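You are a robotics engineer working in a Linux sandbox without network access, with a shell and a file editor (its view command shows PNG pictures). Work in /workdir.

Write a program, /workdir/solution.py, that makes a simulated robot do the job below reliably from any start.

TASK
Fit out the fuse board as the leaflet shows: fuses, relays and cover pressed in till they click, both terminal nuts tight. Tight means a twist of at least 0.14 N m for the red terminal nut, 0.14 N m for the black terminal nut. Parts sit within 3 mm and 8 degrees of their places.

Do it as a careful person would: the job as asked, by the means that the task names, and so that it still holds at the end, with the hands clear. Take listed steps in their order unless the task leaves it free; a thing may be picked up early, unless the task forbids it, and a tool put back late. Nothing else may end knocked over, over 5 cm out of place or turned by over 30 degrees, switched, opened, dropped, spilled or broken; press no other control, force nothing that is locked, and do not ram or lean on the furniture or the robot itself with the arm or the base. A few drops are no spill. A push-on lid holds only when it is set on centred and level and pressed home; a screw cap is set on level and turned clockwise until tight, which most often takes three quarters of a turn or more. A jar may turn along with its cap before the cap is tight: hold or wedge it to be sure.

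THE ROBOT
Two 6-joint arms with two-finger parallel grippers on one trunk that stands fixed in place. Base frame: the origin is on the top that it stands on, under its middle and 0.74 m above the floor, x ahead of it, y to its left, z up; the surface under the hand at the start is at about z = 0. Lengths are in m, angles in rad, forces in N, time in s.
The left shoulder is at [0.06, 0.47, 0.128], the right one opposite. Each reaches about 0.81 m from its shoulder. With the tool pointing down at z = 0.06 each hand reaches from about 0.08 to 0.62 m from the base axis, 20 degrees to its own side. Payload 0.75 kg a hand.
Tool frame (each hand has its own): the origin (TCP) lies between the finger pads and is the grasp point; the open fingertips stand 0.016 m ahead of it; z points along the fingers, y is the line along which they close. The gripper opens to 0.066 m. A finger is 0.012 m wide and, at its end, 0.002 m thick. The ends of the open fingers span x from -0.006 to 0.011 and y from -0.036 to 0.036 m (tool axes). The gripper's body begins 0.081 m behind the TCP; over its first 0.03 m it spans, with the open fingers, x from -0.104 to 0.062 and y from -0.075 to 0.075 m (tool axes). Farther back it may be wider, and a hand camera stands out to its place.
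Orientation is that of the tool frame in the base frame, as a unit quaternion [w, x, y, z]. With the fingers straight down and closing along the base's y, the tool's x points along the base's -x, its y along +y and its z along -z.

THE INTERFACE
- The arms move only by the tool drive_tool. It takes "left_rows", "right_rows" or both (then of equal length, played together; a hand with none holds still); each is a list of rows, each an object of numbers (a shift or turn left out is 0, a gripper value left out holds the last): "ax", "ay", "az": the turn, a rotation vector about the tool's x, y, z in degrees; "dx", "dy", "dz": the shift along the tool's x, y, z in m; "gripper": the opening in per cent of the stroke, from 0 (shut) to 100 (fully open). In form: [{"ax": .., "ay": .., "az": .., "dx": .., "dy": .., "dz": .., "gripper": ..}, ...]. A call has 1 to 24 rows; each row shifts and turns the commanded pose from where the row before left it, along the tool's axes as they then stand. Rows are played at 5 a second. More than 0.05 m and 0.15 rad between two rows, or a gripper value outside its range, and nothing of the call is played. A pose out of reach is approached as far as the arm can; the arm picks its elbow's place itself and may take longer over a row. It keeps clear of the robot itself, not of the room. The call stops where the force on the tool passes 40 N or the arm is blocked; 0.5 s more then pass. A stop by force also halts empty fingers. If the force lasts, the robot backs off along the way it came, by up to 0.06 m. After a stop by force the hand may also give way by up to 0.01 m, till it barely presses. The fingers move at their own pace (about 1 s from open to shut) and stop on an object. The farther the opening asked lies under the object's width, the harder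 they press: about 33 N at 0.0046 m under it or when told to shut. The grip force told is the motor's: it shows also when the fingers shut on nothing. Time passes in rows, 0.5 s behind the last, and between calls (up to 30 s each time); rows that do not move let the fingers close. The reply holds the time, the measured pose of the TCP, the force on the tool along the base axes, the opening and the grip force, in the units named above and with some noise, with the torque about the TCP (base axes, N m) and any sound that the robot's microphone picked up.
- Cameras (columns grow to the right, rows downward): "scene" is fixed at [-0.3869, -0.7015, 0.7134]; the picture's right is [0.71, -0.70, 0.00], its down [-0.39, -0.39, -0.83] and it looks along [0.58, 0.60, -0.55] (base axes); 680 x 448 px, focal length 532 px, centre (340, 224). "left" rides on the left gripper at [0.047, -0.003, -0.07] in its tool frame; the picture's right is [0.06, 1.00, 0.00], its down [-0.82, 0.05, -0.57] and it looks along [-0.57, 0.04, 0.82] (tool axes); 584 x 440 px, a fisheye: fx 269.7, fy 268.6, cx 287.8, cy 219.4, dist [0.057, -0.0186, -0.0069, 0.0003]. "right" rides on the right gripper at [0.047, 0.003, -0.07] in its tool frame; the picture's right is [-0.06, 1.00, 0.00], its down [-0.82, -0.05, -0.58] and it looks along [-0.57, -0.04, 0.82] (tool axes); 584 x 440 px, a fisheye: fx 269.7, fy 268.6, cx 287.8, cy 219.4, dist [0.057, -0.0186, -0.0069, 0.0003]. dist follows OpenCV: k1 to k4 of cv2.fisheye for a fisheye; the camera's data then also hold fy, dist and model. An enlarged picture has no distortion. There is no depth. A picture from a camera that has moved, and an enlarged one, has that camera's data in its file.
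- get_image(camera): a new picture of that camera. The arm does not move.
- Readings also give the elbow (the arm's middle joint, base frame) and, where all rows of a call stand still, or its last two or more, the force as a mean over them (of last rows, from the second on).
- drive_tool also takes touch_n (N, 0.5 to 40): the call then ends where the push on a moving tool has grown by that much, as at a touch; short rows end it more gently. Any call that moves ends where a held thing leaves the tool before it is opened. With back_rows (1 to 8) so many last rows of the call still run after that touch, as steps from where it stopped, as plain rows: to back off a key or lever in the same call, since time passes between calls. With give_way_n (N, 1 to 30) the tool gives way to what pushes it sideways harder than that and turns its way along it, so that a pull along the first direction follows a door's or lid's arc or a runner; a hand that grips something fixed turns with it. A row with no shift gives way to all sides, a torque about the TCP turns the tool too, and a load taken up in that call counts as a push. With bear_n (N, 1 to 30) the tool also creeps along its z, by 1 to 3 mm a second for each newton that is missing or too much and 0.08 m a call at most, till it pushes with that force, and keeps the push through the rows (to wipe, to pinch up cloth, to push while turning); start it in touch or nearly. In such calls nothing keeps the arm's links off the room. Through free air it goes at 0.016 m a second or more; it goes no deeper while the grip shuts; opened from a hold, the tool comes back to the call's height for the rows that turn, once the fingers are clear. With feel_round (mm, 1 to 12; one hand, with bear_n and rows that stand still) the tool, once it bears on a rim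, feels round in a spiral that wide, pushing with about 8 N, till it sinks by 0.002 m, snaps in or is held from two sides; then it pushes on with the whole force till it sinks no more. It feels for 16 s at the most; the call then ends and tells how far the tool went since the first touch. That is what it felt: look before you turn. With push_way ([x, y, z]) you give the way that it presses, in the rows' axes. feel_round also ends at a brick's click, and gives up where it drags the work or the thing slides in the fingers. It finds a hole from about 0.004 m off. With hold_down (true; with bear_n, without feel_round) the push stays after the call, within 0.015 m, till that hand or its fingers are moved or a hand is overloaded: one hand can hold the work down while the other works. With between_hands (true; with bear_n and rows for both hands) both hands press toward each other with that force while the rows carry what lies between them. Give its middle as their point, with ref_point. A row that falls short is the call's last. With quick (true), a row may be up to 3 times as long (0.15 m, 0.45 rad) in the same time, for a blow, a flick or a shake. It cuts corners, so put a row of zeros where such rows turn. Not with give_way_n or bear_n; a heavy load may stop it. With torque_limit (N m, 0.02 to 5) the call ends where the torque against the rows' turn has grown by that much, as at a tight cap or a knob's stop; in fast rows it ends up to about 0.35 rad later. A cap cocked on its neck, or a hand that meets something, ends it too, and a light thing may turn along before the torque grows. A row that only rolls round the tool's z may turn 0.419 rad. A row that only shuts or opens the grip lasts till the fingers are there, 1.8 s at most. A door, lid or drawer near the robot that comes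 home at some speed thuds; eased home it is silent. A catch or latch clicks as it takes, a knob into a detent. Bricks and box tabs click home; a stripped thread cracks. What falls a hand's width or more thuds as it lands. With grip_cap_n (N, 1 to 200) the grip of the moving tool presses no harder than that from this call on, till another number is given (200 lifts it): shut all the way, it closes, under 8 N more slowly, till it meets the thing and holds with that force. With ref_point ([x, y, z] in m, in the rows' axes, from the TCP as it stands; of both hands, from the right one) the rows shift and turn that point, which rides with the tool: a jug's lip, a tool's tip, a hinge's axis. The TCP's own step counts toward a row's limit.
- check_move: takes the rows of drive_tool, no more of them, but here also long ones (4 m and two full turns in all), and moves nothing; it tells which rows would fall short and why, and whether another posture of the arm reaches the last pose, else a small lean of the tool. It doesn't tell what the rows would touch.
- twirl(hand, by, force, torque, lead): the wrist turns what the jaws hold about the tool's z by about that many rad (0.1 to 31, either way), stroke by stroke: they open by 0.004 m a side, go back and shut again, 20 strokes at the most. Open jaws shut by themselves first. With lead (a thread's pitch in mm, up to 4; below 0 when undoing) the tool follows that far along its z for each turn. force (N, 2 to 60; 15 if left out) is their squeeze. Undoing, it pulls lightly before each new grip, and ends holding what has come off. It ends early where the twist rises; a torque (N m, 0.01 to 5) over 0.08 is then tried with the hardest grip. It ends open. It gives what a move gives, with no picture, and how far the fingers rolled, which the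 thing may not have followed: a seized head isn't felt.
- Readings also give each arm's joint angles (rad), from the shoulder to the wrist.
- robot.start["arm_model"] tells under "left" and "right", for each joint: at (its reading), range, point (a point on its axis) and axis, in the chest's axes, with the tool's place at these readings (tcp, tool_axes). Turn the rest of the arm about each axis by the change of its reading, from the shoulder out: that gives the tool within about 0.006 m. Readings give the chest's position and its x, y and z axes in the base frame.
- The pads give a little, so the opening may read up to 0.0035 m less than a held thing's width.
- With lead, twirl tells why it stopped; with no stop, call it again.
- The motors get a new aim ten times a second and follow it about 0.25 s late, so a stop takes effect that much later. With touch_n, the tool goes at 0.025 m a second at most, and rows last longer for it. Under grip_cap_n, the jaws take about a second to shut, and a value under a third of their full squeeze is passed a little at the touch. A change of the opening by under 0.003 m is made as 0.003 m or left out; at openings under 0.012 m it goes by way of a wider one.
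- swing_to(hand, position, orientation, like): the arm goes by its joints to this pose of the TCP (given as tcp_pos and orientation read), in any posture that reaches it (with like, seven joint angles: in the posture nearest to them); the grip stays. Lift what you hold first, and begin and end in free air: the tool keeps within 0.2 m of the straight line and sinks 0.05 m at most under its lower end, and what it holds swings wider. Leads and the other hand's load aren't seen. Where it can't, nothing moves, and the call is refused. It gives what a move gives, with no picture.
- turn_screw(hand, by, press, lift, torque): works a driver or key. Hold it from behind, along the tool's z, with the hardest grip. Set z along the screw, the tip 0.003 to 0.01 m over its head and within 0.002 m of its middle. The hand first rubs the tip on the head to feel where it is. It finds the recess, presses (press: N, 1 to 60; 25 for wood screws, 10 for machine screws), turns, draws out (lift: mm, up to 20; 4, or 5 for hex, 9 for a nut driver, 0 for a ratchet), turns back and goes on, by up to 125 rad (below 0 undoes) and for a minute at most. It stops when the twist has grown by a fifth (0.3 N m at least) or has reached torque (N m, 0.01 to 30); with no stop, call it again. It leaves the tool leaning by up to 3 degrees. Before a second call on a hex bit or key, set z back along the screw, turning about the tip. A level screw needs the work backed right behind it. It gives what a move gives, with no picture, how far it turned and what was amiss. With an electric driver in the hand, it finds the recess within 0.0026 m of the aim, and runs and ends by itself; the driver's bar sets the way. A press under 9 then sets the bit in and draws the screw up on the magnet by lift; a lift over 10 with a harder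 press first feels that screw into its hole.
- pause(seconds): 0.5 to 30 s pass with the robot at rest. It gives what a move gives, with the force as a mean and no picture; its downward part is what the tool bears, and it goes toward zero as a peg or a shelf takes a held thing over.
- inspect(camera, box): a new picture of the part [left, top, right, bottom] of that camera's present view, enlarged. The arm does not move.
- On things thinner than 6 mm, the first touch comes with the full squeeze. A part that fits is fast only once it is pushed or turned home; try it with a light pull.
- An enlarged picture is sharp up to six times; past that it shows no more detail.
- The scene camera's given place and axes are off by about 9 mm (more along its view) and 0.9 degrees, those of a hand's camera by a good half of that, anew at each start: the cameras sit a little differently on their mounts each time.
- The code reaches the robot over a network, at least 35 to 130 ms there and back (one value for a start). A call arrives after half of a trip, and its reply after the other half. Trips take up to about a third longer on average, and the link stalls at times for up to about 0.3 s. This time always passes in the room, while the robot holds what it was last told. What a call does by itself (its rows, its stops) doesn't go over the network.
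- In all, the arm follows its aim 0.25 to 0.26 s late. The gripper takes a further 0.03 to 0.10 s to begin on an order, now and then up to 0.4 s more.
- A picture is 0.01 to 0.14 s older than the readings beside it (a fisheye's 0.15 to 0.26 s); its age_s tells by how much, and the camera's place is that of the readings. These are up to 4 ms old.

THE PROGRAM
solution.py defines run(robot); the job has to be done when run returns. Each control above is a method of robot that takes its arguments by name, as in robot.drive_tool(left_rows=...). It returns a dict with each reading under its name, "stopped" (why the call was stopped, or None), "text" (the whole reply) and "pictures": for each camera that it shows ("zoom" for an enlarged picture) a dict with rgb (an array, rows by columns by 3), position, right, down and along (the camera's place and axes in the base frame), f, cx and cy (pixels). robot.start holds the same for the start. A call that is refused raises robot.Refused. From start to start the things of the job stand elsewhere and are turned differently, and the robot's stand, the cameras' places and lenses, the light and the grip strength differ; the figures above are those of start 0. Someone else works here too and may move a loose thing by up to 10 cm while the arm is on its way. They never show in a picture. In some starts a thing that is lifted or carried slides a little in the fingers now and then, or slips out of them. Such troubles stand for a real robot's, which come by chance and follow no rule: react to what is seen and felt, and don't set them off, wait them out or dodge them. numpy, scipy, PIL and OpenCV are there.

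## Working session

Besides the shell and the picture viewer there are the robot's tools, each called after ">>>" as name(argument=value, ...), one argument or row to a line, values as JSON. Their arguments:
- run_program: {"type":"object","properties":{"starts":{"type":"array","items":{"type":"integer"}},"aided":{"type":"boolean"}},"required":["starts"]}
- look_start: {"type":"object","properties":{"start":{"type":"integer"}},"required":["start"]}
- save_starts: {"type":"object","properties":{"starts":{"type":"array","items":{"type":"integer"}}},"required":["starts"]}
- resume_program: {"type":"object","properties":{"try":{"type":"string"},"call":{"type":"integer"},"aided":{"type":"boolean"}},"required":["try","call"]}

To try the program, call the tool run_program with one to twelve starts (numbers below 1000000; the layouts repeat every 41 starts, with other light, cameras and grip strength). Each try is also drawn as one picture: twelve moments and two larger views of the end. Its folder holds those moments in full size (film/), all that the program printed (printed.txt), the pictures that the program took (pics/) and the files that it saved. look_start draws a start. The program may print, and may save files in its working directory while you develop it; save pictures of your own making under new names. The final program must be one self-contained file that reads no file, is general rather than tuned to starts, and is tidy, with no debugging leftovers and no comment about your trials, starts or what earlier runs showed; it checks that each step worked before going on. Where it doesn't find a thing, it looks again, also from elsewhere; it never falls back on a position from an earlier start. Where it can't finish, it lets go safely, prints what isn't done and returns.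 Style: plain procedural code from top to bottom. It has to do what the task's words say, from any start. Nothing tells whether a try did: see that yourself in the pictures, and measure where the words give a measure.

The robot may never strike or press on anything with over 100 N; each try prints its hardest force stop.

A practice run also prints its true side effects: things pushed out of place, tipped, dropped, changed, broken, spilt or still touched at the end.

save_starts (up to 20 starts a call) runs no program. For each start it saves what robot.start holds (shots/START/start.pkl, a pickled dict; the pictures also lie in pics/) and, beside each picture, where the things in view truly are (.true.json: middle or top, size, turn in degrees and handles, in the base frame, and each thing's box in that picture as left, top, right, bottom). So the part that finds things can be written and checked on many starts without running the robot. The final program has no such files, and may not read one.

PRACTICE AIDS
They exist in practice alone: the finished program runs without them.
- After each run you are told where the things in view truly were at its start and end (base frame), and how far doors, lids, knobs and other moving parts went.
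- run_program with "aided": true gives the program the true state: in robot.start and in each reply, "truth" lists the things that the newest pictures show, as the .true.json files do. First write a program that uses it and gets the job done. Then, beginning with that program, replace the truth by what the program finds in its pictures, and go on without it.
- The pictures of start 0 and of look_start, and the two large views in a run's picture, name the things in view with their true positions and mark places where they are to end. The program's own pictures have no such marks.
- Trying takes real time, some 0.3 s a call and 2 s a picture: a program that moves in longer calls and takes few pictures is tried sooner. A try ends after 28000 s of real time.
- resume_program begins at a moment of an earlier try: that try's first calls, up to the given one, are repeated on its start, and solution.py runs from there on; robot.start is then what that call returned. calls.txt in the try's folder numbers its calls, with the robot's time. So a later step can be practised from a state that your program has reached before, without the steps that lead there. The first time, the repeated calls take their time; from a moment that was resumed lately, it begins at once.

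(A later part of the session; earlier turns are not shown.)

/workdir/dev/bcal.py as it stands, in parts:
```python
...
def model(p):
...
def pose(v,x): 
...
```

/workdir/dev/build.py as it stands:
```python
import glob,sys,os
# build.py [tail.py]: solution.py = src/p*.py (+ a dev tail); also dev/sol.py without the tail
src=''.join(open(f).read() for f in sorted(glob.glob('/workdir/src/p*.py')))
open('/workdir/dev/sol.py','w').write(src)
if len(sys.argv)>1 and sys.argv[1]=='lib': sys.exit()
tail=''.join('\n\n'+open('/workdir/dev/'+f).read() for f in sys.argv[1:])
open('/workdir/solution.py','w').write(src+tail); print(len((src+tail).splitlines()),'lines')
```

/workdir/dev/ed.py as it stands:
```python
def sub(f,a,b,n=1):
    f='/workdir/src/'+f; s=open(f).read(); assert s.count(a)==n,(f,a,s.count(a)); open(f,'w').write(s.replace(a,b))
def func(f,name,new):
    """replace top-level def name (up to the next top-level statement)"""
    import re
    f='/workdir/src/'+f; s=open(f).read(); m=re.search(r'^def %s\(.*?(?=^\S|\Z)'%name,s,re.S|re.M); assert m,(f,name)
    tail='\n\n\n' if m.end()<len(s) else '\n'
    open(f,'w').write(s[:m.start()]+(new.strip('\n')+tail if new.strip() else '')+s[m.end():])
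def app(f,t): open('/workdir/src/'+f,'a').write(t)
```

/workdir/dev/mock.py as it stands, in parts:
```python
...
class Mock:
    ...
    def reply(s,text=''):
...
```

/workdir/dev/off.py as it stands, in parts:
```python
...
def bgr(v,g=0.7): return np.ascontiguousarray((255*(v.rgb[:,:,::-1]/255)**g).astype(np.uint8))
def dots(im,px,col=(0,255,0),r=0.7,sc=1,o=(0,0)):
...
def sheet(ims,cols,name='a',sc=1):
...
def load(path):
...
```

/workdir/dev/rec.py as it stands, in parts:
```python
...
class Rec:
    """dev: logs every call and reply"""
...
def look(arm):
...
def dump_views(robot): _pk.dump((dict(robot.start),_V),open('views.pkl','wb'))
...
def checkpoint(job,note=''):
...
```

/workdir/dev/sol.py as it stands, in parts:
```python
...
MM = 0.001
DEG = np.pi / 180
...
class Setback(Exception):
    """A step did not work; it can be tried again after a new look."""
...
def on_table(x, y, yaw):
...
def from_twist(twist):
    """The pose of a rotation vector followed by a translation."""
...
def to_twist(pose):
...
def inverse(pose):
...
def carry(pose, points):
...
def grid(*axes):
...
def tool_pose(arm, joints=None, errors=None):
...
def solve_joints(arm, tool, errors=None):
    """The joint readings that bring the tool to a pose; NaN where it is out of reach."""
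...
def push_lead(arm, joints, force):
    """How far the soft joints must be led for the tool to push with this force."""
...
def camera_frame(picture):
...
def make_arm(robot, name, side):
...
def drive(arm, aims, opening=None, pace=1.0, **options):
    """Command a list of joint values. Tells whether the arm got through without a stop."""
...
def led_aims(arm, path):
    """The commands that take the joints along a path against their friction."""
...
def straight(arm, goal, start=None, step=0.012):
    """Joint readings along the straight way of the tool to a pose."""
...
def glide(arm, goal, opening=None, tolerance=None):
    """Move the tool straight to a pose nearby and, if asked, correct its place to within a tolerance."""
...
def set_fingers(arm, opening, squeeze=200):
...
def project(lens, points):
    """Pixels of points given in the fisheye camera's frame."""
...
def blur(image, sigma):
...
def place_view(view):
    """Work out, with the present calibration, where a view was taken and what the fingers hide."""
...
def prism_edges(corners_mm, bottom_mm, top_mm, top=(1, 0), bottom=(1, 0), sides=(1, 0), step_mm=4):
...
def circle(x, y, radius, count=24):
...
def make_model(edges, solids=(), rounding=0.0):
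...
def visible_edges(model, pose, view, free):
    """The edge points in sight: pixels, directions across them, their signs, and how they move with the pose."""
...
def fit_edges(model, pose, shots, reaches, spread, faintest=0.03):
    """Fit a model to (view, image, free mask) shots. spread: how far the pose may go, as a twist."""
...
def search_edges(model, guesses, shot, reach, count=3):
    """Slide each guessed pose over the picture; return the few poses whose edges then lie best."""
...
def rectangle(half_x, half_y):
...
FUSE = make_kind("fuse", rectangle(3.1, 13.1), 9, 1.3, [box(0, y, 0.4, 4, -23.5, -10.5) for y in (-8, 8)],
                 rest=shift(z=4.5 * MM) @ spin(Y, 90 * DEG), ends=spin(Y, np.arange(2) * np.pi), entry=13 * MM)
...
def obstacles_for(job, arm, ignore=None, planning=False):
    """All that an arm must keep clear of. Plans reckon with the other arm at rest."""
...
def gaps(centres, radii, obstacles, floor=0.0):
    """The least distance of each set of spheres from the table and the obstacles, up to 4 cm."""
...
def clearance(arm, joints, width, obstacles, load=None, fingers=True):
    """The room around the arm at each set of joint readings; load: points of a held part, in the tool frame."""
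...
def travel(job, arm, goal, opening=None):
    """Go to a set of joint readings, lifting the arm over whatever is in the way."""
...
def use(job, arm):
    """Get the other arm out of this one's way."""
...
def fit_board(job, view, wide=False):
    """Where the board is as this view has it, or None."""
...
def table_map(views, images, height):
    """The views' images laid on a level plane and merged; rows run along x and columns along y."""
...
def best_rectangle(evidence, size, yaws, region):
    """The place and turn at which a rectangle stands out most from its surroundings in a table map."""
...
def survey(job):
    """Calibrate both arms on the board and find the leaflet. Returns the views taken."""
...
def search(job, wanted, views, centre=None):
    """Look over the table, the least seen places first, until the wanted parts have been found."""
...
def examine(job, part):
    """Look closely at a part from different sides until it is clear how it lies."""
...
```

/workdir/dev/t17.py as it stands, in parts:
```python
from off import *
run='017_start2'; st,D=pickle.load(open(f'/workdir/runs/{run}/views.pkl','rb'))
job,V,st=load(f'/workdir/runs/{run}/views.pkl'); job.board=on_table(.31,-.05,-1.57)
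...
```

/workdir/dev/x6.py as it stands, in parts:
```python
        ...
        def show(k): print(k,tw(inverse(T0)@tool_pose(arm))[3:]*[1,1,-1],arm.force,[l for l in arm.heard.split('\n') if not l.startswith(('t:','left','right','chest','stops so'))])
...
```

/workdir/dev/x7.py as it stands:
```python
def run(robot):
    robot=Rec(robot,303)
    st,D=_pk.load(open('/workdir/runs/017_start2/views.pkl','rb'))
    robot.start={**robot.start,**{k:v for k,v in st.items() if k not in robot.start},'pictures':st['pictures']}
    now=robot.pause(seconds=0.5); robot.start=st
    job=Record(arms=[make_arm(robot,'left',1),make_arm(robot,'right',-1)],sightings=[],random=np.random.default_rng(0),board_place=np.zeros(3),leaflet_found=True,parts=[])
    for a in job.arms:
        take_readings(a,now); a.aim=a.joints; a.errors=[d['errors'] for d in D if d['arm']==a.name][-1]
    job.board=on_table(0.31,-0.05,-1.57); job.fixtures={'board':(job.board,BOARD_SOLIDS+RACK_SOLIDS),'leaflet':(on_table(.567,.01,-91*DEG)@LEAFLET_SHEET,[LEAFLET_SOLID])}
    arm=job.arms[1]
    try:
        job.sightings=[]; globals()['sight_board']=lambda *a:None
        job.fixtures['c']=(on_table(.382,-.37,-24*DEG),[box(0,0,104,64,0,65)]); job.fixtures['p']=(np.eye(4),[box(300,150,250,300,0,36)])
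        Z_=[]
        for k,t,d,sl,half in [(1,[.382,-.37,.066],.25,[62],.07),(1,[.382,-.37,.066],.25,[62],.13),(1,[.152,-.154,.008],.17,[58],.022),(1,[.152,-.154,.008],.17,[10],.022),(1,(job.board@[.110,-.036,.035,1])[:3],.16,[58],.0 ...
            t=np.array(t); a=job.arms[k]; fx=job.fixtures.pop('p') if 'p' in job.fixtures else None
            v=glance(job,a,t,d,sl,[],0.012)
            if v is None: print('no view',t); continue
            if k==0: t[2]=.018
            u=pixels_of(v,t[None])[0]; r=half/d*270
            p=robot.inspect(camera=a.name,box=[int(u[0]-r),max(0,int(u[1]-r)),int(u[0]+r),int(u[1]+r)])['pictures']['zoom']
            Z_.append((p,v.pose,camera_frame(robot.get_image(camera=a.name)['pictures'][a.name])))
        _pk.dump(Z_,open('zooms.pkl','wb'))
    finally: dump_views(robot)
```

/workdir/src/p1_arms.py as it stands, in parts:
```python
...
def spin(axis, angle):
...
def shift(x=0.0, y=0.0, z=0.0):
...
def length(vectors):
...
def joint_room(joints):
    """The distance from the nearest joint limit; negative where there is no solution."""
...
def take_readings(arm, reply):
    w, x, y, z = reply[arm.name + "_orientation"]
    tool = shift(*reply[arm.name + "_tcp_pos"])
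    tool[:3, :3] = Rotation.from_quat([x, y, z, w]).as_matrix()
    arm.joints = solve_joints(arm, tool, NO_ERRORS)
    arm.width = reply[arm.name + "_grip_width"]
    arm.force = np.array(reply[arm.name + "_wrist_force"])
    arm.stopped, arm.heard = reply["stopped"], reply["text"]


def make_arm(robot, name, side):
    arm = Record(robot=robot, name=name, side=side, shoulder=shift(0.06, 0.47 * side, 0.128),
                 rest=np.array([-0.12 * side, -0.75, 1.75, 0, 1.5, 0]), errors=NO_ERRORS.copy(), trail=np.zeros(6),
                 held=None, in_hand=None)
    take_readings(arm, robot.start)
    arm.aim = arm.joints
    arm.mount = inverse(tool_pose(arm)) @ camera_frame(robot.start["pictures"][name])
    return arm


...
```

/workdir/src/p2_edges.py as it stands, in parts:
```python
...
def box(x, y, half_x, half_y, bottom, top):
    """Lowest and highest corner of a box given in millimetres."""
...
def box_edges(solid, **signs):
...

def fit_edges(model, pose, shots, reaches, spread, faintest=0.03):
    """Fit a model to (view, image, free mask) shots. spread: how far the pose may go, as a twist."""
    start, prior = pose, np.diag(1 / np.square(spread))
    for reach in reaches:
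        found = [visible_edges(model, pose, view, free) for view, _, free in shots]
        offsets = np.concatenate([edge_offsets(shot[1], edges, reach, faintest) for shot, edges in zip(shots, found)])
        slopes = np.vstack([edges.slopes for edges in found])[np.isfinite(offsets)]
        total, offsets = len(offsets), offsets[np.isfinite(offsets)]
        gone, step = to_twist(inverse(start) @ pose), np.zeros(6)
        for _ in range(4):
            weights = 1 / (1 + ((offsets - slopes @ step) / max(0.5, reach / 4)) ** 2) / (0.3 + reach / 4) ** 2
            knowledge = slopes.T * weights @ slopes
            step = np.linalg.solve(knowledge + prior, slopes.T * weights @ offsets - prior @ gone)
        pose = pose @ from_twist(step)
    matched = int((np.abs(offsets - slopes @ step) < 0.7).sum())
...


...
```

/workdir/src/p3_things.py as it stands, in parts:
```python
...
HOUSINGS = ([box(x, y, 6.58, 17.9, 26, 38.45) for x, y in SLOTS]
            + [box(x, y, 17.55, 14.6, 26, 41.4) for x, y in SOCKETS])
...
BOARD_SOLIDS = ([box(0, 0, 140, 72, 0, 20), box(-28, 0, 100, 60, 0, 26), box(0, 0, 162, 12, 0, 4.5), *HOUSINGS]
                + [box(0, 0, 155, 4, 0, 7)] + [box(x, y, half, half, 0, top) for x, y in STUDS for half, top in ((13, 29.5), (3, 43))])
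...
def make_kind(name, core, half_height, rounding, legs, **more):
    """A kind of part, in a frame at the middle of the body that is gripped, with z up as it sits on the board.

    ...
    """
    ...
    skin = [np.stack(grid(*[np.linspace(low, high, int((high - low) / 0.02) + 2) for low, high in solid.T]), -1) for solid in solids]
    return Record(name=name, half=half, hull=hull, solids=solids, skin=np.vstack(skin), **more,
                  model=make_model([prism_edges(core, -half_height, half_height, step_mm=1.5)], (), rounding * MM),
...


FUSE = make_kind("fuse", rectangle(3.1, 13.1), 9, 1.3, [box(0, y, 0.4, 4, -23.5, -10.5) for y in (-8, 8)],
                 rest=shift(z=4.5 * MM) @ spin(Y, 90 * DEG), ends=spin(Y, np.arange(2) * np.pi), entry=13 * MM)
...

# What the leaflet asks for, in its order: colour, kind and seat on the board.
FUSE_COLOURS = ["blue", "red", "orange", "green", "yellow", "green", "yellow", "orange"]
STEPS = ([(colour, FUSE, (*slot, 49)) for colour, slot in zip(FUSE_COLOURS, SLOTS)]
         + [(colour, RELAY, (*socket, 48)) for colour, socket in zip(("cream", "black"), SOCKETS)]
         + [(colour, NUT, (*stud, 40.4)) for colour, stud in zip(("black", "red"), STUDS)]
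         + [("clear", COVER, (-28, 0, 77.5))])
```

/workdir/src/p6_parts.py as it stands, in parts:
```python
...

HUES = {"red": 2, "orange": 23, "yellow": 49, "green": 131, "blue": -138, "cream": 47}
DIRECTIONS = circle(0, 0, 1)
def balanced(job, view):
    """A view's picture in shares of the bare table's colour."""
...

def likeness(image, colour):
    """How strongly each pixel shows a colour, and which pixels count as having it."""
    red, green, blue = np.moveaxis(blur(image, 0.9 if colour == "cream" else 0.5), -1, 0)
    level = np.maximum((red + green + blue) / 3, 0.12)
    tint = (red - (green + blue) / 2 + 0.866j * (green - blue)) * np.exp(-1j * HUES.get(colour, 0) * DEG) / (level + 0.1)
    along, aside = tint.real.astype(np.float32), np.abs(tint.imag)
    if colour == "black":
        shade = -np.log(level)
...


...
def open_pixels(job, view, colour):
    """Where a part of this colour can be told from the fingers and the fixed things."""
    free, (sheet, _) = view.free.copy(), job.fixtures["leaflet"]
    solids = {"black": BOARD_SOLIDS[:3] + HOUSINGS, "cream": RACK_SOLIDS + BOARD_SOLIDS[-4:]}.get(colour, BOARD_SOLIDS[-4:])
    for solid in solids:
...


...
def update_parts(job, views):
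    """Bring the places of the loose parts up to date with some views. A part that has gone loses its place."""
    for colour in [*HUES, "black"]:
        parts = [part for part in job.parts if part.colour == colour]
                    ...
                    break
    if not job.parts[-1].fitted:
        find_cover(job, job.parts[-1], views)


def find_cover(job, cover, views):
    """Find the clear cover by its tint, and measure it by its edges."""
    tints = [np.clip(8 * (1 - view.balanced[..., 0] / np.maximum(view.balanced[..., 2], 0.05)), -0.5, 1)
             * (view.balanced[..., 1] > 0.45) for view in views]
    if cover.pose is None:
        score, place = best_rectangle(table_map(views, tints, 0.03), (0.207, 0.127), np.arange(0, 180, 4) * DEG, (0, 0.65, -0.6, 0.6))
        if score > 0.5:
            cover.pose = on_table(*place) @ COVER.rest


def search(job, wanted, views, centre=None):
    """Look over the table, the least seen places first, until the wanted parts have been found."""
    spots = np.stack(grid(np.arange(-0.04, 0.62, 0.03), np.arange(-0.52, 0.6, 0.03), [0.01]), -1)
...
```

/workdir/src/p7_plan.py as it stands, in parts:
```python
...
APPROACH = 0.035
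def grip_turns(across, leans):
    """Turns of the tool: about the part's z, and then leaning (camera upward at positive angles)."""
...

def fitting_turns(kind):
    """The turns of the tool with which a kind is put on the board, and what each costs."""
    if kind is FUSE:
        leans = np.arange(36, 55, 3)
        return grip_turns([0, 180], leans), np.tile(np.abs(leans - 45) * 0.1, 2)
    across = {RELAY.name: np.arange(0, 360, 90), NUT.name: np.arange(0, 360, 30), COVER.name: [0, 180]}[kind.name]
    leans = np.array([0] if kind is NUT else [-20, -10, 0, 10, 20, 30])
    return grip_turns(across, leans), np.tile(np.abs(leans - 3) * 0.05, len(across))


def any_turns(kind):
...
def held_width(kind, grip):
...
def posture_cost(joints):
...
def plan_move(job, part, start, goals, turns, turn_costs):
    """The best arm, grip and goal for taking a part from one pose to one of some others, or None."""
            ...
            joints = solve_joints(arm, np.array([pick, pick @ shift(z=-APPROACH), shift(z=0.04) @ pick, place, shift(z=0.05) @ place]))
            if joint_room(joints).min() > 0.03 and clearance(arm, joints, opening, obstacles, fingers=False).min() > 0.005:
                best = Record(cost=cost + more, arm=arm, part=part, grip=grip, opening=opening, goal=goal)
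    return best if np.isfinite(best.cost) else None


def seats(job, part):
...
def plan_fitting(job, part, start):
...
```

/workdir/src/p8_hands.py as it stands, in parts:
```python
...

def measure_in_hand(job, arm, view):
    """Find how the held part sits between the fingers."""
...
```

View /workdir/view/a.png

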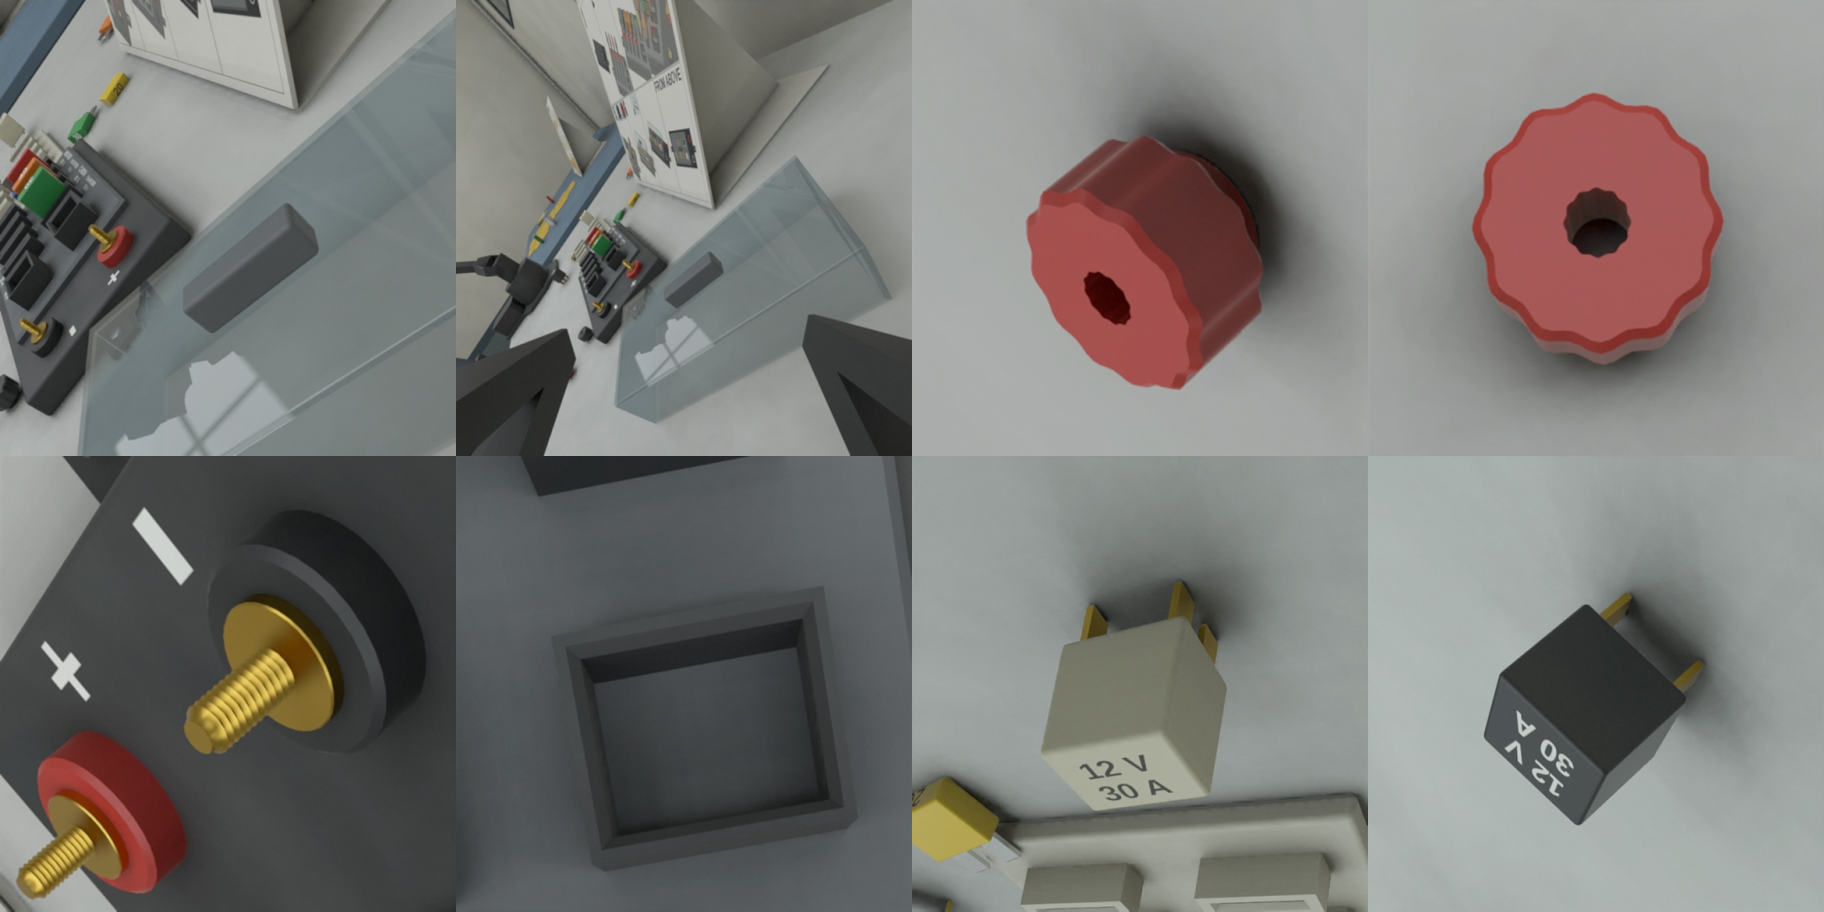

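```bash
cd /workdir/dev; cat > t18.py <<'E'
from off import *
Z_=pickle.load(open('/workdir/runs/022_start2/zooms.pkl','rb'))
sol.project=lambda lens,p: lens.centre+lens.focal*p[...,:2]/p[...,2:]
def zv(k):
    p,T,F=Z_[k]; rgb=p['rgb'].astype(np.float32)
    return Record(pose=T@inverse(F)@camera_frame(p),lens=Record(centre=np.array([p['cx'],p['cy']]),focal=np.array([p['f']]*2)),rgb=rgb,img=blur(np.log(rgb+12),1),free=np.ones(rgb.shape[:2],np.float32))
from scipy.optimize import least_squares
def px(k,pts): return (np.array(pts,float)-[456*(k%4),456*(k//4)]+.5)/.78-.5
def solve(k,pts,model,x0,P0,w=None):
    v=zv(k); u=px(k,pts)
    def res(x):
        P=P0@from_twist(x[:6]*np.repeat([DEG,MM],3)); q=carry(inverse(v.pose)@P,np.array(model(*x[6:]))*MM)
        return np.r_[(sol.project(v.lens,q)-u).ravel(),x[:6]/[.3,.3,30,10,10,3]]
    r=least_squares(res,np.r_[np.zeros(6),x0]); print(k,r.x,np.abs(r.fun[:-6]).mean()); return r
# black relay
for yaw in (135,315):
  for s in (1,-1):
    solve(7,[(1484,736),(1501,671),(1603,772),(1578,826),(1587,603),(1687,698),(1630,594),(1702,662)],
      lambda b,py,pxx:[(-14*s,-11,36),(-14*s,11,36),(14*s,11,36),(14*s,-11,36),(-14*s,11,b),(14*s,11,b),(-pxx*s,py,0),(pxx*s,py,0)],[10,8,9],on_table(.179,.254,yaw*DEG))
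ims=[]
def sweep(k,P,make,vals,rnd,spread=np.r_[.005,.005,.05,.005,.005,.003]):
    v=zv(k); R=[]
    for val in vals:
        M=make_model([make(*val)],(),rnd*MM); f=fit_edges(M,P,[(v,v.img,v.free)],[30,20,12,8,5,3,2],spread,.03); R.append((round(f.share,2),val,f.pose,M))
    R.sort(key=lambda r:-r[0]); print(k,[r[:2] for r in R[:4]],R[0][2][:3,3]*1000)
    ims.append(dots(bgr(v),visible_edges(R[0][3],R[0][2],v,v.free).pixels,(255,0,255),1.5))
sweep(2,on_table(.152,-.154,0),lambda h:prism_edges(circle(0,0,11.7),16-h,16,top=(1,1),sides=(0,0),step_mm=1),[(h,) for h in np.arange(9,15,.5)],0)
sweep(0,on_table(.382,-.3705,-24*DEG),lambda hx,hy,b:prism_edges(rectangle(hx-1.5,hy-1.5),b+1.5,63.5,step_mm=1),[(hx,hy,b) for hx in (23,24,25) for hy in (5,6,7) for b in(45,47,49,51)],1.5)
sweep(1,on_table(.382,-.3705,-24*DEG),lambda h:prism_edges(rectangle(103.5,63.5),0,h,top=(1,1),sides=(1,1),step_mm=3),[(h,) for h in np.arange(43,52)],0)
sheet(ims,3)
E
python3 t18.py
```

```text
7 [  0.5   -0.05 180.33   0.44   3.18  -3.8   10.42   9.28  10.29] 0.5956060428348238
7 [-21.29  -2.86 -22.75   1.34  -2.32  -5.78   3.41  -2.46  10.04] 20.478735583968163
7 [-0.05 -0.49  0.52 -0.36 -3.2  -3.8  10.41  9.32 10.3 ] 0.5928090234811005
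7 [  4.08 -16.81 157.83  -5.74 -13.08 -13.39  -2.48 -10.96  10.46] 24.522605049947455
2 [(0.4, (np.float64(12.0),)), (0.31, (np.float64(10.5),)), (0.3, (np.float64(9.5),)), (0.29, (np.float64(13.0),))] [ 147.95 -156.09   -2.54]
0 [(1.0, (25, 7, 49)), (0.84, (23, 7, 51)), (0.83, (23, 5, 49)), (0.83, (23, 7, 49))] [ 381.54 -368.28   -2.13]
1 [(0.86, (np.int64(49),)), (0.83, (np.int64(48),)), (0.8, (np.int64(50),)), (0.68, (np.int64(43),))] [ 381.73 -370.8    -1.15]
```

View /workdir/view/a.png

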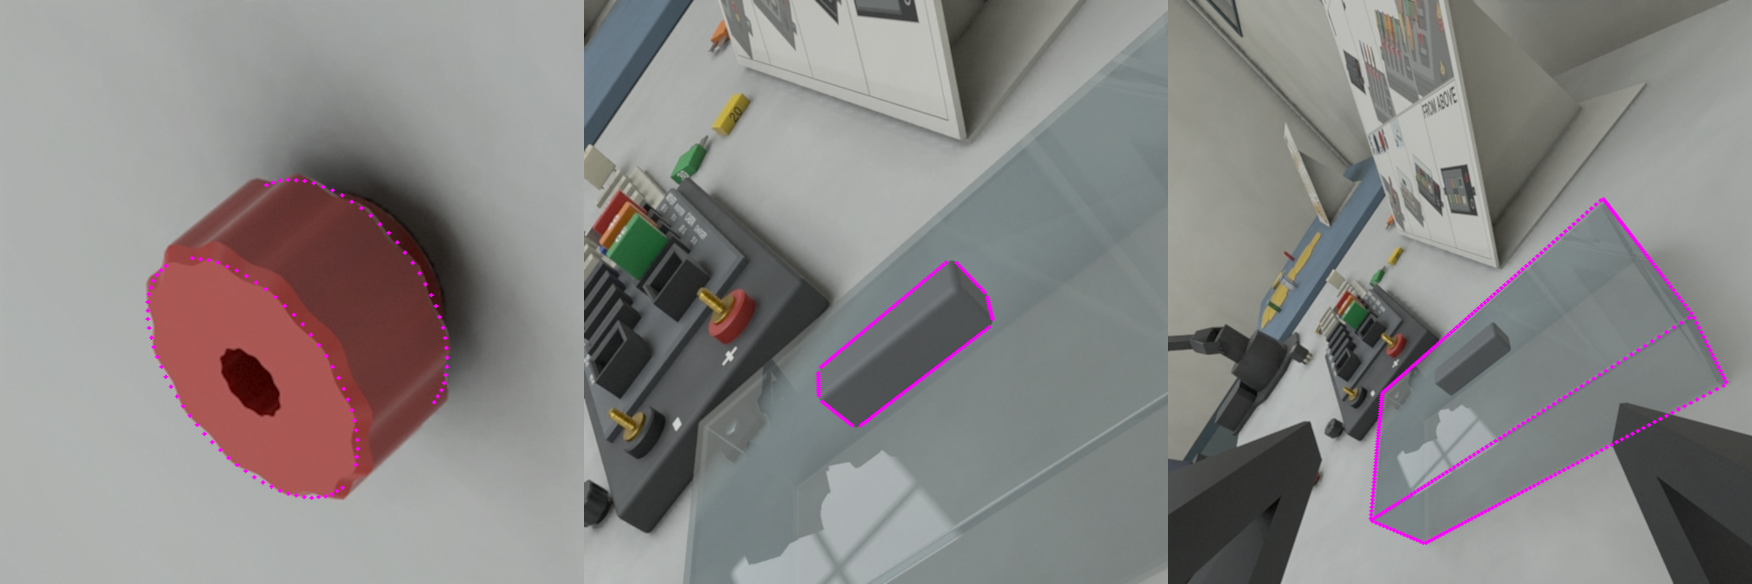

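```bash
cd /workdir/dev; python3 - <<'E'
from ed import *
# ---- things
s=open('/workdir/src/p3_things.py').read()
a=s.index('FUSE = make_kind'); b=s.index('# What the leaflet asks')
s=s[:a]+'''FUSE = make_kind("fuse", rectangle(3.2, 13.2), 9.2, 1.3, [box(0, y, 0.4, 4, -23.5, -10.5) for y in (-8, 8)],
                 rest=shift(z=4.5 * MM) @ spin(Y, 90 * DEG), ends=spin(Y, np.arange(2) * np.pi), entry=12.5 * MM)
RELAY = make_kind("relay", rectangle(13.2, 10.2), 12.2, 0.8, [box(0, 0, 10.7, 9.3, -23, -13)],
                  rest=shift(z=23 * MM), ends=spin(Y, np.arange(4) * np.pi / 2), entry=15.5 * MM)
NUT = make_kind("terminal nut", circle(0, 0, 11.1), 5.3, 0.7, [box(0, 0, 7, 7, -10, -6)],
                rest=shift(z=10 * MM), ends=spin(Y, np.arange(2) * np.pi), entry=13.1 * MM)
COVER = make_kind("cover", rectangle(23.5, 5.5), 6.5, 1.5, [box(0, 0, 103.5, 63.5, -57, -8)],
                  rest=shift(z=57 * MM), ends=spin(Y, np.zeros(1)), entry=6 * MM)
COVER.model = make_model([box_edges(COVER.solids[1], step_mm=3)])

'''+s[b:]
s=s.replace('(*socket, 48)','(*socket, 49)').replace('(*stud, 40.4)','(*stud, 39.4)').replace('(-28, 0, 77.5)','(-28, 0, 77)').replace('(*slot, 49)','(*slot, 49.2)')
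open('/workdir/src/p3_things.py','w').write(s)
# ---- arms
sub('p1_arms.py','arm.stopped, arm.heard = reply["stopped"], reply["text"]','''arm.stopped = reply["stopped"]
    arm.heard += " " + str(reply.get("heard", ""))''')
sub('p1_arms.py','held=None, in_hand=None)','held=None, in_hand=None, heard="")')
# ---- edges
sub('p2_edges.py','''def fit_edges(model, pose, shots, reaches, spread, faintest=0.03):
    """Fit a model to (view, image, free mask) shots. spread: how far the pose may go, as a twist."""
    start, prior = pose, np.diag(1 / np.square(spread))
''','''def fit_edges(model, pose, shots, reaches, spread, faintest=0.03, axes=None):
    """Fit a model to (view, image, free mask) shots. spread: how far the pose may go, as a twist in some pose's axes."""
    turn = np.eye(6) if axes is None else np.kron(np.eye(2), (inverse(axes) @ pose)[:3, :3])
    start, prior = pose, turn.T / np.square(spread) @ turn
''')
# ---- parts
sub('p6_parts.py','''HUES = {"red": 2, "orange": 23, "yellow": 49, "green": 131, "blue": -138, "cream": 47}''','''HUES = {"red": 2, "orange": 23, "yellow": 49, "green": 131, "blue": -138, "cream": 47, "black": 0, "clear": -165}''')
sub('p6_parts.py','''def likeness(image, colour):
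    """How strongly each pixel shows a colour, and which pixels count as having it."""
    red, green, blue = np.moveaxis(blur(image, 0.9 if colour == "cream" else 0.5), -1, 0)
    level = np.maximum((red + green + blue) / 3, 0.12)
    tint = (red - (green + blue) / 2 + 0.866j * (green - blue)) * np.exp(-1j * HUES.get(colour, 0) * DEG) / (level + 0.1)
''','''def chroma(image, colour):
    """Each pixel's colour as a complex number that is real for the given hue, and its brightness."""
    red, green, blue = np.moveaxis(blur(image, 0.9 if colour in ("cream", "clear") else 0.5), -1, 0)
    return (red - (green + blue) / 2 + 0.866j * (green - blue)) * np.exp(-1j * HUES[colour] * DEG), (red + green + blue) / 3


def outline_image(view, colour):
    """A picture that rises from a part of this colour toward its surroundings."""
    tint, level = chroma(view.balanced, colour)
    if colour == "black":
        return 2 * level
    own = tint.real - np.minimum(np.abs(tint.imag), np.maximum(tint.real, 0)) * (colour != "clear")
    return (own * {"cream": -6, "clear": -12}.get(colour, -1.5)).astype(np.float32)


def likeness(image, colour):
    """How strongly each pixel shows a colour, and which pixels count as having it."""
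    tint, level = chroma(image, colour)
    level = np.maximum(level, 0.12)
    tint /= level + 0.1
''')
sub('p6_parts.py','for colour in [*HUES, "black"]:','for colour in list(HUES)[:-1]:')
func('p6_parts.py','find_cover','''
def find_cover(job, cover, views):
    """Find the clear cover by its tint, and measure it by its outline."""
    shots = [(view, outline_image(view, "clear"), open_pixels(job, view, "clear")) for view in views]
    tints = [np.clip(-image, -0.3, 0.6) * free * (view.balanced[..., 1] > 0.45) for view, image, free in shots]
    score, place = best_rectangle(table_map(views, tints, 0.03), (0.207, 0.127), np.arange(0, 180, 3) * DEG, (0, 0.65, -0.62, 0.62))
    fit = fit_edges(COVER.model, on_table(*place) @ COVER.rest, shots, [12, 8, 5, 4, 3, 2, 2], np.r_[0.003, 0.003, 0.1, 0.02, 0.02, 0.002], 0.06)
    if score > 0.25 and fit.matched > 150 and fit.share > 0.4:
        cover.pose, cover.sureness, cover.views = fit.pose, 1.0, views
    elif cover.pose is not None and length(views[-1].target - cover.pose[:3, 3]) < 0.03:
        cover.pose = None
''')
sub('p6_parts.py','''solids = {"black": BOARD_SOLIDS[:3] + HOUSINGS, "cream"''','''solids = {"black": BOARD_SOLIDS[:3] + HOUSINGS, "clear": BOARD_SOLIDS[:2], "cream"''')
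sub('p6_parts.py','''    if not job.parts[-1].fitted:
        find_cover(job, job.parts[-1], views)''','''    cover = job.parts[-1]
    if cover.pose is None or length(views[-1].target - cover.pose[:3, 3]) < 0.03:
        find_cover(job, cover, views)''')
sub('p6_parts.py','''    elif cover.pose is not None and length(views[-1].target - cover.pose[:3, 3]) < 0.03:
''','''    else:
''')
# ---- plan
sub('p7_plan.py','''        leans = np.arange(36, 55, 3)
        return grip_turns([0, 180], leans), np.tile(np.abs(leans - 45) * 0.1, 2)''','''        leans = np.arange(36, 52, 3)
        return grip_turns([0, 180], leans), np.tile(np.abs(leans - 43) * 0.1, 2)''')
sub('p7_plan.py','''            if joint_room(joints).min() > 0.03 and clearance(arm, joints, opening, obstacles, fingers=False).min() > 0.005:
''','''            room = clearance(arm, joints, opening, obstacles, fingers=False)
            if joint_room(joints).min() > 0.03 and (room > [0.005, 0.005, 0.005, 0.014, 0.014]).all():
''')
E
grep -n "def plan_setting_down" -A40 /workdir/src/p7_plan.py | wc -l
```

```text
25
```

```bash
cd /workdir/dev; python3 - <<'E'
from ed import *
func('p8_hands.py','refit','''
def refit(job, view, part, guesses, free, spread, axes, reach):
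    """Measure a part in one view, starting from some guesses at its pose. None if it does not show."""
    view.balanced = balanced(job, view)
    model, image = part.kind.model, outline_image(view, part.colour)
    coarse = view, np.maximum(image, -0.25), free
    fits = [fit_edges(model, guess, [coarse], [5, 4, 3, 2, 2], spread, 0.05, axes)
            for guess in [guesses[0], *search_edges(model, guesses, coarse, reach)]]
    best = max(fits, key=lambda fit: fit.share)
    fit = fit_edges(model, best.pose, [(view, image, free)], [2.5, 2, 1.5], spread, 0.05, axes)
    return fit
''')
E
python3 build.py lib; cat > t15.py <<'E'
from off import *
run='017_start2'; st,D=pickle.load(open(f'/workdir/runs/{run}/views.pkl','rb'))
job,V,st=load(f'/workdir/runs/{run}/views.pkl'); job.board=on_table(.31,-.05,-1.57)
def tw(p): return to_twist(p)*np.repeat([57.3,1000],3)
ims=[]
for i in (39,43,44,45,50,51,52,57,61,65,66,67,72,76,77,78):
    v,d=V[i],D[i]; v.arm.errors=d['errors']; place_view(v); tool=tool_pose(v.arm,v.joints)
    if i in(39,43,50,57,61,65,72,76): H=d['in_hand']
    closing=H[1,:3]; spread=np.r_[0.01,0.15,0.01,.004,.0005,.004]
    turns=from_twist(np.outer(np.array([0,-8,8,-16,16])*DEG,np.r_[closing,0,0,0]))
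    f=refit(job,v,Record(kind=FUSE,colour=d['held']),tool@H@turns,np.ones_like(v.free),spread,tool,10)
    print(i,d['held'],'%s %.2f |'%(tw(inverse(H)@inverse(tool)@f.pose),f.share), 'tip',(inverse(H)@inverse(tool)@f.pose@[0,0,-.0235,1])[:3]*1000)
    im=cv2.resize(bgr(v)[140:240,225:365],None,fx=3,fy=3,interpolation=cv2.INTER_CUBIC)
    dots(im,visible_edges(FUSE.model,f.pose,v,np.ones_like(v.free)).pixels,(255,0,255),1,3,np.array([225,140])); cv2.putText(im,str(i),(5,20),0,.7,(0,255,255),2); ims.append(im)
sheet(ims,4)
E
python3 t15.py
```

```text
39 blue [-0.12  1.13 -0.2   1.28  0.13  0.37] 0.74 | tip [  0.82   0.08 -23.13]
43 blue [ 0.3   0.63 -0.29 -1.28 -0.19 -0.78] 0.91 | tip [ -1.53  -0.07 -24.28]
44 blue [ 0.1   0.96 -0.31 -1.43 -0.16 -0.58] 0.89 | tip [ -1.82  -0.12 -24.07]
45 blue [-0.25  8.25 -0.06 -2.1  -0.18  0.32] 0.86 | tip [ -5.47  -0.28 -22.94]
50 red [ 0.19 -1.17 -0.1   1.6   0.18 -1.14] 0.83 | tip [  2.08   0.26 -24.63]
51 red [ 0.4  -1.3  -0.11  1.68  0.19 -1.17] 0.83 | tip [  2.21   0.36 -24.67]
52 red [ 0.43 -1.33 -0.18  1.73  0.19 -1.08] 0.74 | tip [  2.27   0.37 -24.58]
57 orange [-0.13 -1.9  -0.08 -0.56  0.04 -2.38] 0.98 | tip [  0.22  -0.02 -25.87]
61 orange [ 0.07  1.43 -0.    0.35 -0.04 -2.29] 0.97 | tip [ -0.23  -0.01 -25.78]
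65 orange [ 0.17 -0.28  0.43  0.73  0.19  0.07] 0.92 | tip [  0.84   0.26 -23.43]
66 orange [ 0.22 -0.6   0.3   0.78  0.16  0.13] 0.94 | tip [  1.02   0.25 -23.37]
67 orange [-0.77 -5.67  0.72 -2.67 -1.5  -2.42] 0.61 | tip [ -0.35  -1.8  -25.8 ]
72 green [ 0.01  5.76  0.36 -0.44 -0.02 -2.32] 0.82 | tip [ -2.8   -0.03 -25.7 ]
76 green [-0.41 -1.61 -0.37 -0.22 -0.2   1.88] 0.77 | tip [  0.44  -0.37 -21.61]
77 green [-0.11 -1.28 -0.29 -0.05 -0.12  2.01] 0.64 | tip [  0.48  -0.16 -21.48]
78 green [ 0.15 -0.71 -0.85 -0.25 -0.01  3.47] 0.39 | tip [  0.04   0.05 -20.03]
```

```bash
cd /workdir/dev; python3 - <<'E'
from ed import *
func('p7_plan.py','fitting_turns','''
def fitting_turns(kind):
    """The turns of the tool with which a kind is put on the board, and what each costs."""
    across = np.array({NUT.name: np.arange(0, 360, 30), COVER.name: [0, 180]}.get(kind.name, np.arange(0, 360, 90)))
    leans = np.array({FUSE.name: [-10, 0, 10, 20, 28, *range(36, 52, 3)], NUT.name: [0]}.get(kind.name, [-20, -10, 0, 10, 20, 30, 40, 48]))
    turned, leant = grid(across, leans)
    costs = 0.04 * np.abs(leant - 3) if kind is not FUSE else 0.1 * np.maximum(leant - 42, 0) + 1.5 * (turned % 180 == 90)
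    return grip_turns(across, leans), costs
''')
func('p7_plan.py','plan_setting_down','''
def free_places(job, part, rest):
    """Poses on the table, turned all ways, with room for the part and the fingers."""
    spots = np.stack(grid(np.arange(0.1, 0.52, 0.025), np.arange(-0.45, 0.46, 0.025), [0.045]), -1)
    radius = length(carry(rest, part.kind.skin)[:, :2]).max() + (0.005 if part.kind is COVER else 0.03)
    ring = np.c_[np.vstack([circle(0, 0, radius), circle(0, 0, radius / 2, 8)]), np.full(32, -0.04)]
    spots = spots[gaps(spots[:, None] + ring, 0, obstacles_for(job, job.arms[0], part, planning=True), -1) > 0]
    return (shift(*spots.T[:2])[:, None] @ spin(Z, np.arange(0, 360, 30) * DEG) @ rest).reshape(-1, 4, 4)


def plan_setting_down(job, part):
    """A move to a free place on the table from which the part can be fitted, or that at least turns it on its side."""
    kind, (turns, costs) = part.kind, fitting_turns(part.kind)
    for rest in kind.rests:
        places = free_places(job, part, rest)
        ease = np.full(len(places), 50.0)
        for arm in job.arms:
            at_seat = np.min([posture_cost(solve_joints(arm, seat @ turns)) for seat in seats(job, part)], 0)
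            tools = places[:, None] @ turns
            ease = np.minimum(ease, (posture_cost(solve_joints(arm, tools)) + at_seat + costs + 50 * (tools[..., 2, 2] > -0.6)).min(1))
        ease += 3 * length(places[:, :3, 3] - part.pose[:3, 3]) + job.random.uniform(0, 0.6, len(places))
        plans = []
        for place in places[np.argsort(ease)[:40]]:
            plan = plan_move(job, part, part.pose, place @ spin(Z, np.arange(2) * np.pi), *any_turns(kind))
            onward = plan and (plan_fitting(job, part, place) if rest is kind.rest else plan)
            plans += [(plan.cost + 2 * onward.cost, plan)] if onward else []
            if len(plans) == 4:
                break
        if plans:
            return min(plans, key=lambda rated: rated[0])[1]
    return None
''')
sub('p3_things.py','''    return Record(name=name, half=half,''','''    lying = [shift(z=half[0]) @ spin(Y, 90 * DEG)] if name in ("relay", "terminal nut") else []
    return Record(name=name, rests=[more["rest"], *lying], half=half,''')
s=open('/workdir/src/p8_hands.py').read()
s=s[:s.index('def measure_in_hand')].replace('    return fit\n','    return fit if fit.share > 0.4 else None\n')+'''def holds(arm):
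    return arm.held is not None and abs(arm.width + MM - held_width(arm.held.kind, inverse(arm.in_hand))) < 3.5 * MM


def measure_in_hand(job, arm, view):
    """Find how the held part sits between the fingers."""
    if not holds(arm):
        raise Setback("it has slipped out of the fingers")
    tool = tool_pose(arm, view.joints)
    turns = from_twist(np.outer(np.array([0, -8, 8, -16, 16]) * DEG, np.r_[arm.in_hand[1, :3], 0, 0, 0]))
    free = view.free if arm.held.kind is COVER else np.ones_like(view.free)
    fit = refit(job, view, arm.held, tool @ arm.in_hand @ turns, free, np.r_[0.01, 0.1, 0.01, 0.004, 0.0005, 0.004], tool, 10)
    if fit is not None:
        arm.in_hand = inverse(tool) @ fit.pose
    return fit


def pick_up(job, plan):
    arm, part = plan.arm, plan.part
    use(job, arm)
    travel(job, arm, solve_joints(arm, part.pose @ plan.grip @ shift(z=-APPROACH)), plan.opening)
    view = look(arm)
    fit = refit(job, view, part, [part.pose], view.free, np.r_[0.01, 0.01, 0.04, 0.003, 0.003, 0.002], np.eye(4), 24)
    if fit is None:
        raise Setback("it is not where it was")
    part.pose = fit.pose
    glide(arm, part.pose @ plan.grip @ shift(z=-0.004))
    glide(arm, part.pose @ plan.grip, tolerance=0.8 * MM)
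    grip = inverse(part.pose) @ tool_pose(arm)
    set_fingers(arm, 0)
    arm.held, arm.in_hand = part, inverse(plan.grip) @ shift(*(plan.grip - grip)[:3, 3])
    arm.in_hand[1, 3] = 0
    if not holds(arm):
        raise Setback("the fingers did not get it")
    glide(arm, shift(z=0.04) @ tool_pose(arm))
    measure_in_hand(job, arm, look(arm))


def let_go(arm):
    arm.held.pose, arm.held = tool_pose(arm) @ arm.in_hand, None
    set_fingers(arm, arm.width + 0.007)
    glide(arm, shift(z=0.04) @ tool_pose(arm))


def set_down(job, arm, place):
    travel(job, arm, solve_joints(arm, shift(z=0.025) @ place @ inverse(arm.in_hand)))
    measure_in_hand(job, arm, look(arm))
    glide(arm, shift(z=0.004) @ place @ inverse(arm.in_hand))
    glide(arm, shift(z=-0.0005) @ place @ inverse(arm.in_hand))
    let_go(arm)


def line_up(job, arm, seat, height):
    """Look at the held part and the board, and hold the part over its seat. Returns the seat as seen."""
    view = look(arm)
    measure_in_hand(job, arm, view)
    fit = fit_board(job, view)
    seen = (job.board if fit is None else fit.pose) @ seat
    glide(arm, shift(z=height) @ seen @ inverse(arm.in_hand), tolerance=None if height > arm.held.kind.entry + 0.004 else 0.7 * MM)
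    return seen


def height_over(arm, seat):
    return (inverse(seat) @ tool_pose(arm) @ arm.in_hand)[2, 3]


def press(arm, goal, forces):
    """Move to a pose and push down there, with each force in turn, until something clicks."""
    path = straight(arm, goal, step=0.003)
    aims = led_aims(arm, path)
    for force in forces:
        lead = push_lead(arm, path[-1], np.array([0, 0, -force]))
        if not drive(arm, aims + [path[-1] + arm.trail + lead] * 2, pace=0.25) or clicked(arm):
            break
        aims = []


def clicked(arm):
    return arm.heard.rfind("click") > arm.heard.rfind("pop")


def ease_off(arm):
    drive(arm, [arm.joints + arm.trail], pace=0.4)
'''
open('/workdir/src/p8_hands.py','w').write(s)
E
cat > x8.py <<'E'
def new_job(robot):
    return Record(arms=[make_arm(robot,'left',1),make_arm(robot,'right',-1)],sightings=[],random=np.random.default_rng(0),board_place=np.zeros(3),leaflet_found=False,
       parts=[Record(colour=c,kind=k,seat=s,pose=None,fitted=False,scale=1,sureness=0,views=[None]) for c,k,s in STEPS])
_mih=measure_in_hand
def measure_in_hand(job,arm,view):
    h=arm.in_hand; f=_mih(job,arm,view); print('  inhand',arm.robot.n,f and round(f.share,2),tw(inverse(h)@arm.in_hand)); return f
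def fetch(job,part):
    for attempt in range(3):
        examine(job,part); print('exam',part.colour,part.pose[:3,3]*1000,part.sureness,job.arms[0].robot.t)
        t0=_tm.time(); plan=plan_fitting(job,part,part.pose); direct=plan is not None
        if not direct: plan=plan_setting_down(job,part)
        print('plan',direct,plan.arm.name,round(plan.cost,1),tw(plan.grip),plan.opening,round(_tm.time()-t0,1))
        arm=plan.arm; pick_up(job,plan)
        if direct: break
        set_down(job,arm,plan.goal)
    on=inverse(job.board)@plan.goal; e=part.kind.entry
    travel(job,arm,solve_joints(arm,shift(z=e+.022)@plan.goal@inverse(arm.in_hand)))
    line_up(job,arm,on,e+.006); seat=line_up(job,arm,on,e+.002); job.seat=seat; job.on=on; job.arm=arm
    print('lined',tw(inverse(seat)@tool_pose(arm)@arm.in_hand),tw(inverse(plan.goal)@seat)); checkpoint(job)
    return arm,seat
def st(arm,seat,k): print(' ',k,tw(inverse(seat)@tool_pose(arm)@arm.in_hand),arm.force,arm.stopped,arm.heard.split())
def run(robot):
    robot=Rec(robot); job=new_job(robot)
    try:
        views=survey(job); del job.fixtures['unseen']
        search(job,job.parts,views); print('search',len(_V),robot.t); checkpoint(job)
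        for i in (0,8,9,12,10):
            part=job.parts[i]; arm,seat=fetch(job,part); arm.heard=''
            goal=seat@inverse(arm.in_hand)
            if part.kind is NUT: break
            for h in np.arange(part.kind.entry-.003,-.001,-.004):
                glide(arm,shift(z=h)@goal); st(arm,seat,round(h,4))
            if height_over(arm,seat)>part.kind.entry-.003 and part.kind is not COVER: print('blocked'); break
            for f in (6,12,18,24,30):
                drive(arm,[solve_joints(arm,goal)+arm.trail+push_lead(arm,arm.joints,np.array([0,0,-f]))]*2,pace=.25); st(arm,seat,f)
                if clicked(arm): break
            look(arm); ease_off(arm); let_go(arm); part.fitted=True; part.pose=seat; look(arm); print(arm.heard.split()); checkpoint(job)
    finally: dump_views(robot)
E
python3 build.py rec.py x8.py; ls /tmp/boards.pkl; timeout 500 python3 mock.py 3 2>&1 | tail -40
```

```text
1512 lines
/tmp/boards.pkl
plan True left 2.3 [-180.01    0.      0.     -4.5     0.     13.3 ] 0.034 0.1
  inhand 104 0.98 [ 0.1  -0.44 -0.11  0.14 -0.03  0.66]
  inhand 106 0.47 [-0.    0.82 -0.03  0.1  -0.    0.21]
  inhand 108 0.48 [-0.1   0.24  0.   -0.06  0.01 -0.31]
lined [ 0.  -0.  -0.   0.  -0.  17.5] [ 0.  0.  0. -0. -0.  0.]
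CK 109 
  0.0125 [-0.  -0.  -0.   0.  -0.  12.5] [0 0 0] None []
  0.0085 [-0.   0.   0.  -0.   0.   8.5] [0 0 0] None []
  0.0045 [ 0.  -0.  -0.   0.   0.   4.5] [0 0 0] None []
  0.0005 [-0.   0.  -0.   0.  -0.   0.5] [0 0 0] None []
  6 [ 0.62 -0.84  0.    2.42  1.81 -1.02] [0 0 0] None []
  12 [  1.22  -1.64   0.     4.81   3.6  -15.16] [0 0 0] None []
  18 [  1.79  -2.4    0.     7.13   5.33 -22.42] [0 0 0] None []
  24 [  2.34  -3.14   0.01   9.43   7.04 -29.53] [0 0 0] None []
  30 [  2.86  -3.84   0.01  11.68   8.73 -36.47] [0 0 0] None []
[]
CK 123 
exam clear [ 102.98 -265.99   57.56] 1.0 167.59999999999934
plan True right 5.5 [  -0.   -140.01   -0.      9.7     0.      9.22] 0.026 0.4
  inhand 136 1.0 [-0.14  0.04  0.04  0.04  0.08 -0.06]
  inhand 139 0.93 [-0.07 -0.   -0.06  0.08  0.04  0.02]
  inhand 141 0.99 [ 0.16 -0.02  0.02 -0.11 -0.14  0.03]
lined [ 0.  0. -0.  0. -0.  8.] [0. 0. 0. 0. 0. 0.]
CK 142 
  0.003 [ 0. -0.  0.  0. -0.  3.] [0 0 0] None []
  6 [-0.71 -1.56  0.15  3.4  -1.54 -0.02] [0 0 0] None []
  12 [ -1.41  -3.08   0.3    6.98  -3.22 -29.69] [0 0 0] None []
  18 [ -2.07  -4.53   0.43  10.63  -4.93 -43.88] [0 0 0] None []
  24 [ -2.72  -5.95   0.56  14.43  -6.76 -57.7 ] [0 0 0] None []
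  30 [ -3.35  -7.31   0.68  18.32  -8.67 -71.1 ] [0 0 0] None []
[]
CK 153 
exam black [204.95 143.04   9.77] 0.2 213.19999999999737
plan True left 2.5 [127.29 127.29  -0.    -0.    -4.5   10.3 ] 0.0356 5.3
  inhand 165 1.0 [-1.54 -0.36  0.07  0.02  0.04 -0.01]
  inhand 167 0.95 [-6.97 -0.06 -0.05  0.03  0.36  0.38]
  inhand 169 0.92 [ 7.22 -0.42 -0.04 -0.02 -0.24 -0.29]
lined [ 0.  -0.   0.  -0.   0.  15.1] [ 0.  0.  0.  0. -0.  0.]
CK 170 
== start 3 seated 0 calls 118 pics 52 t 227 real 27
```

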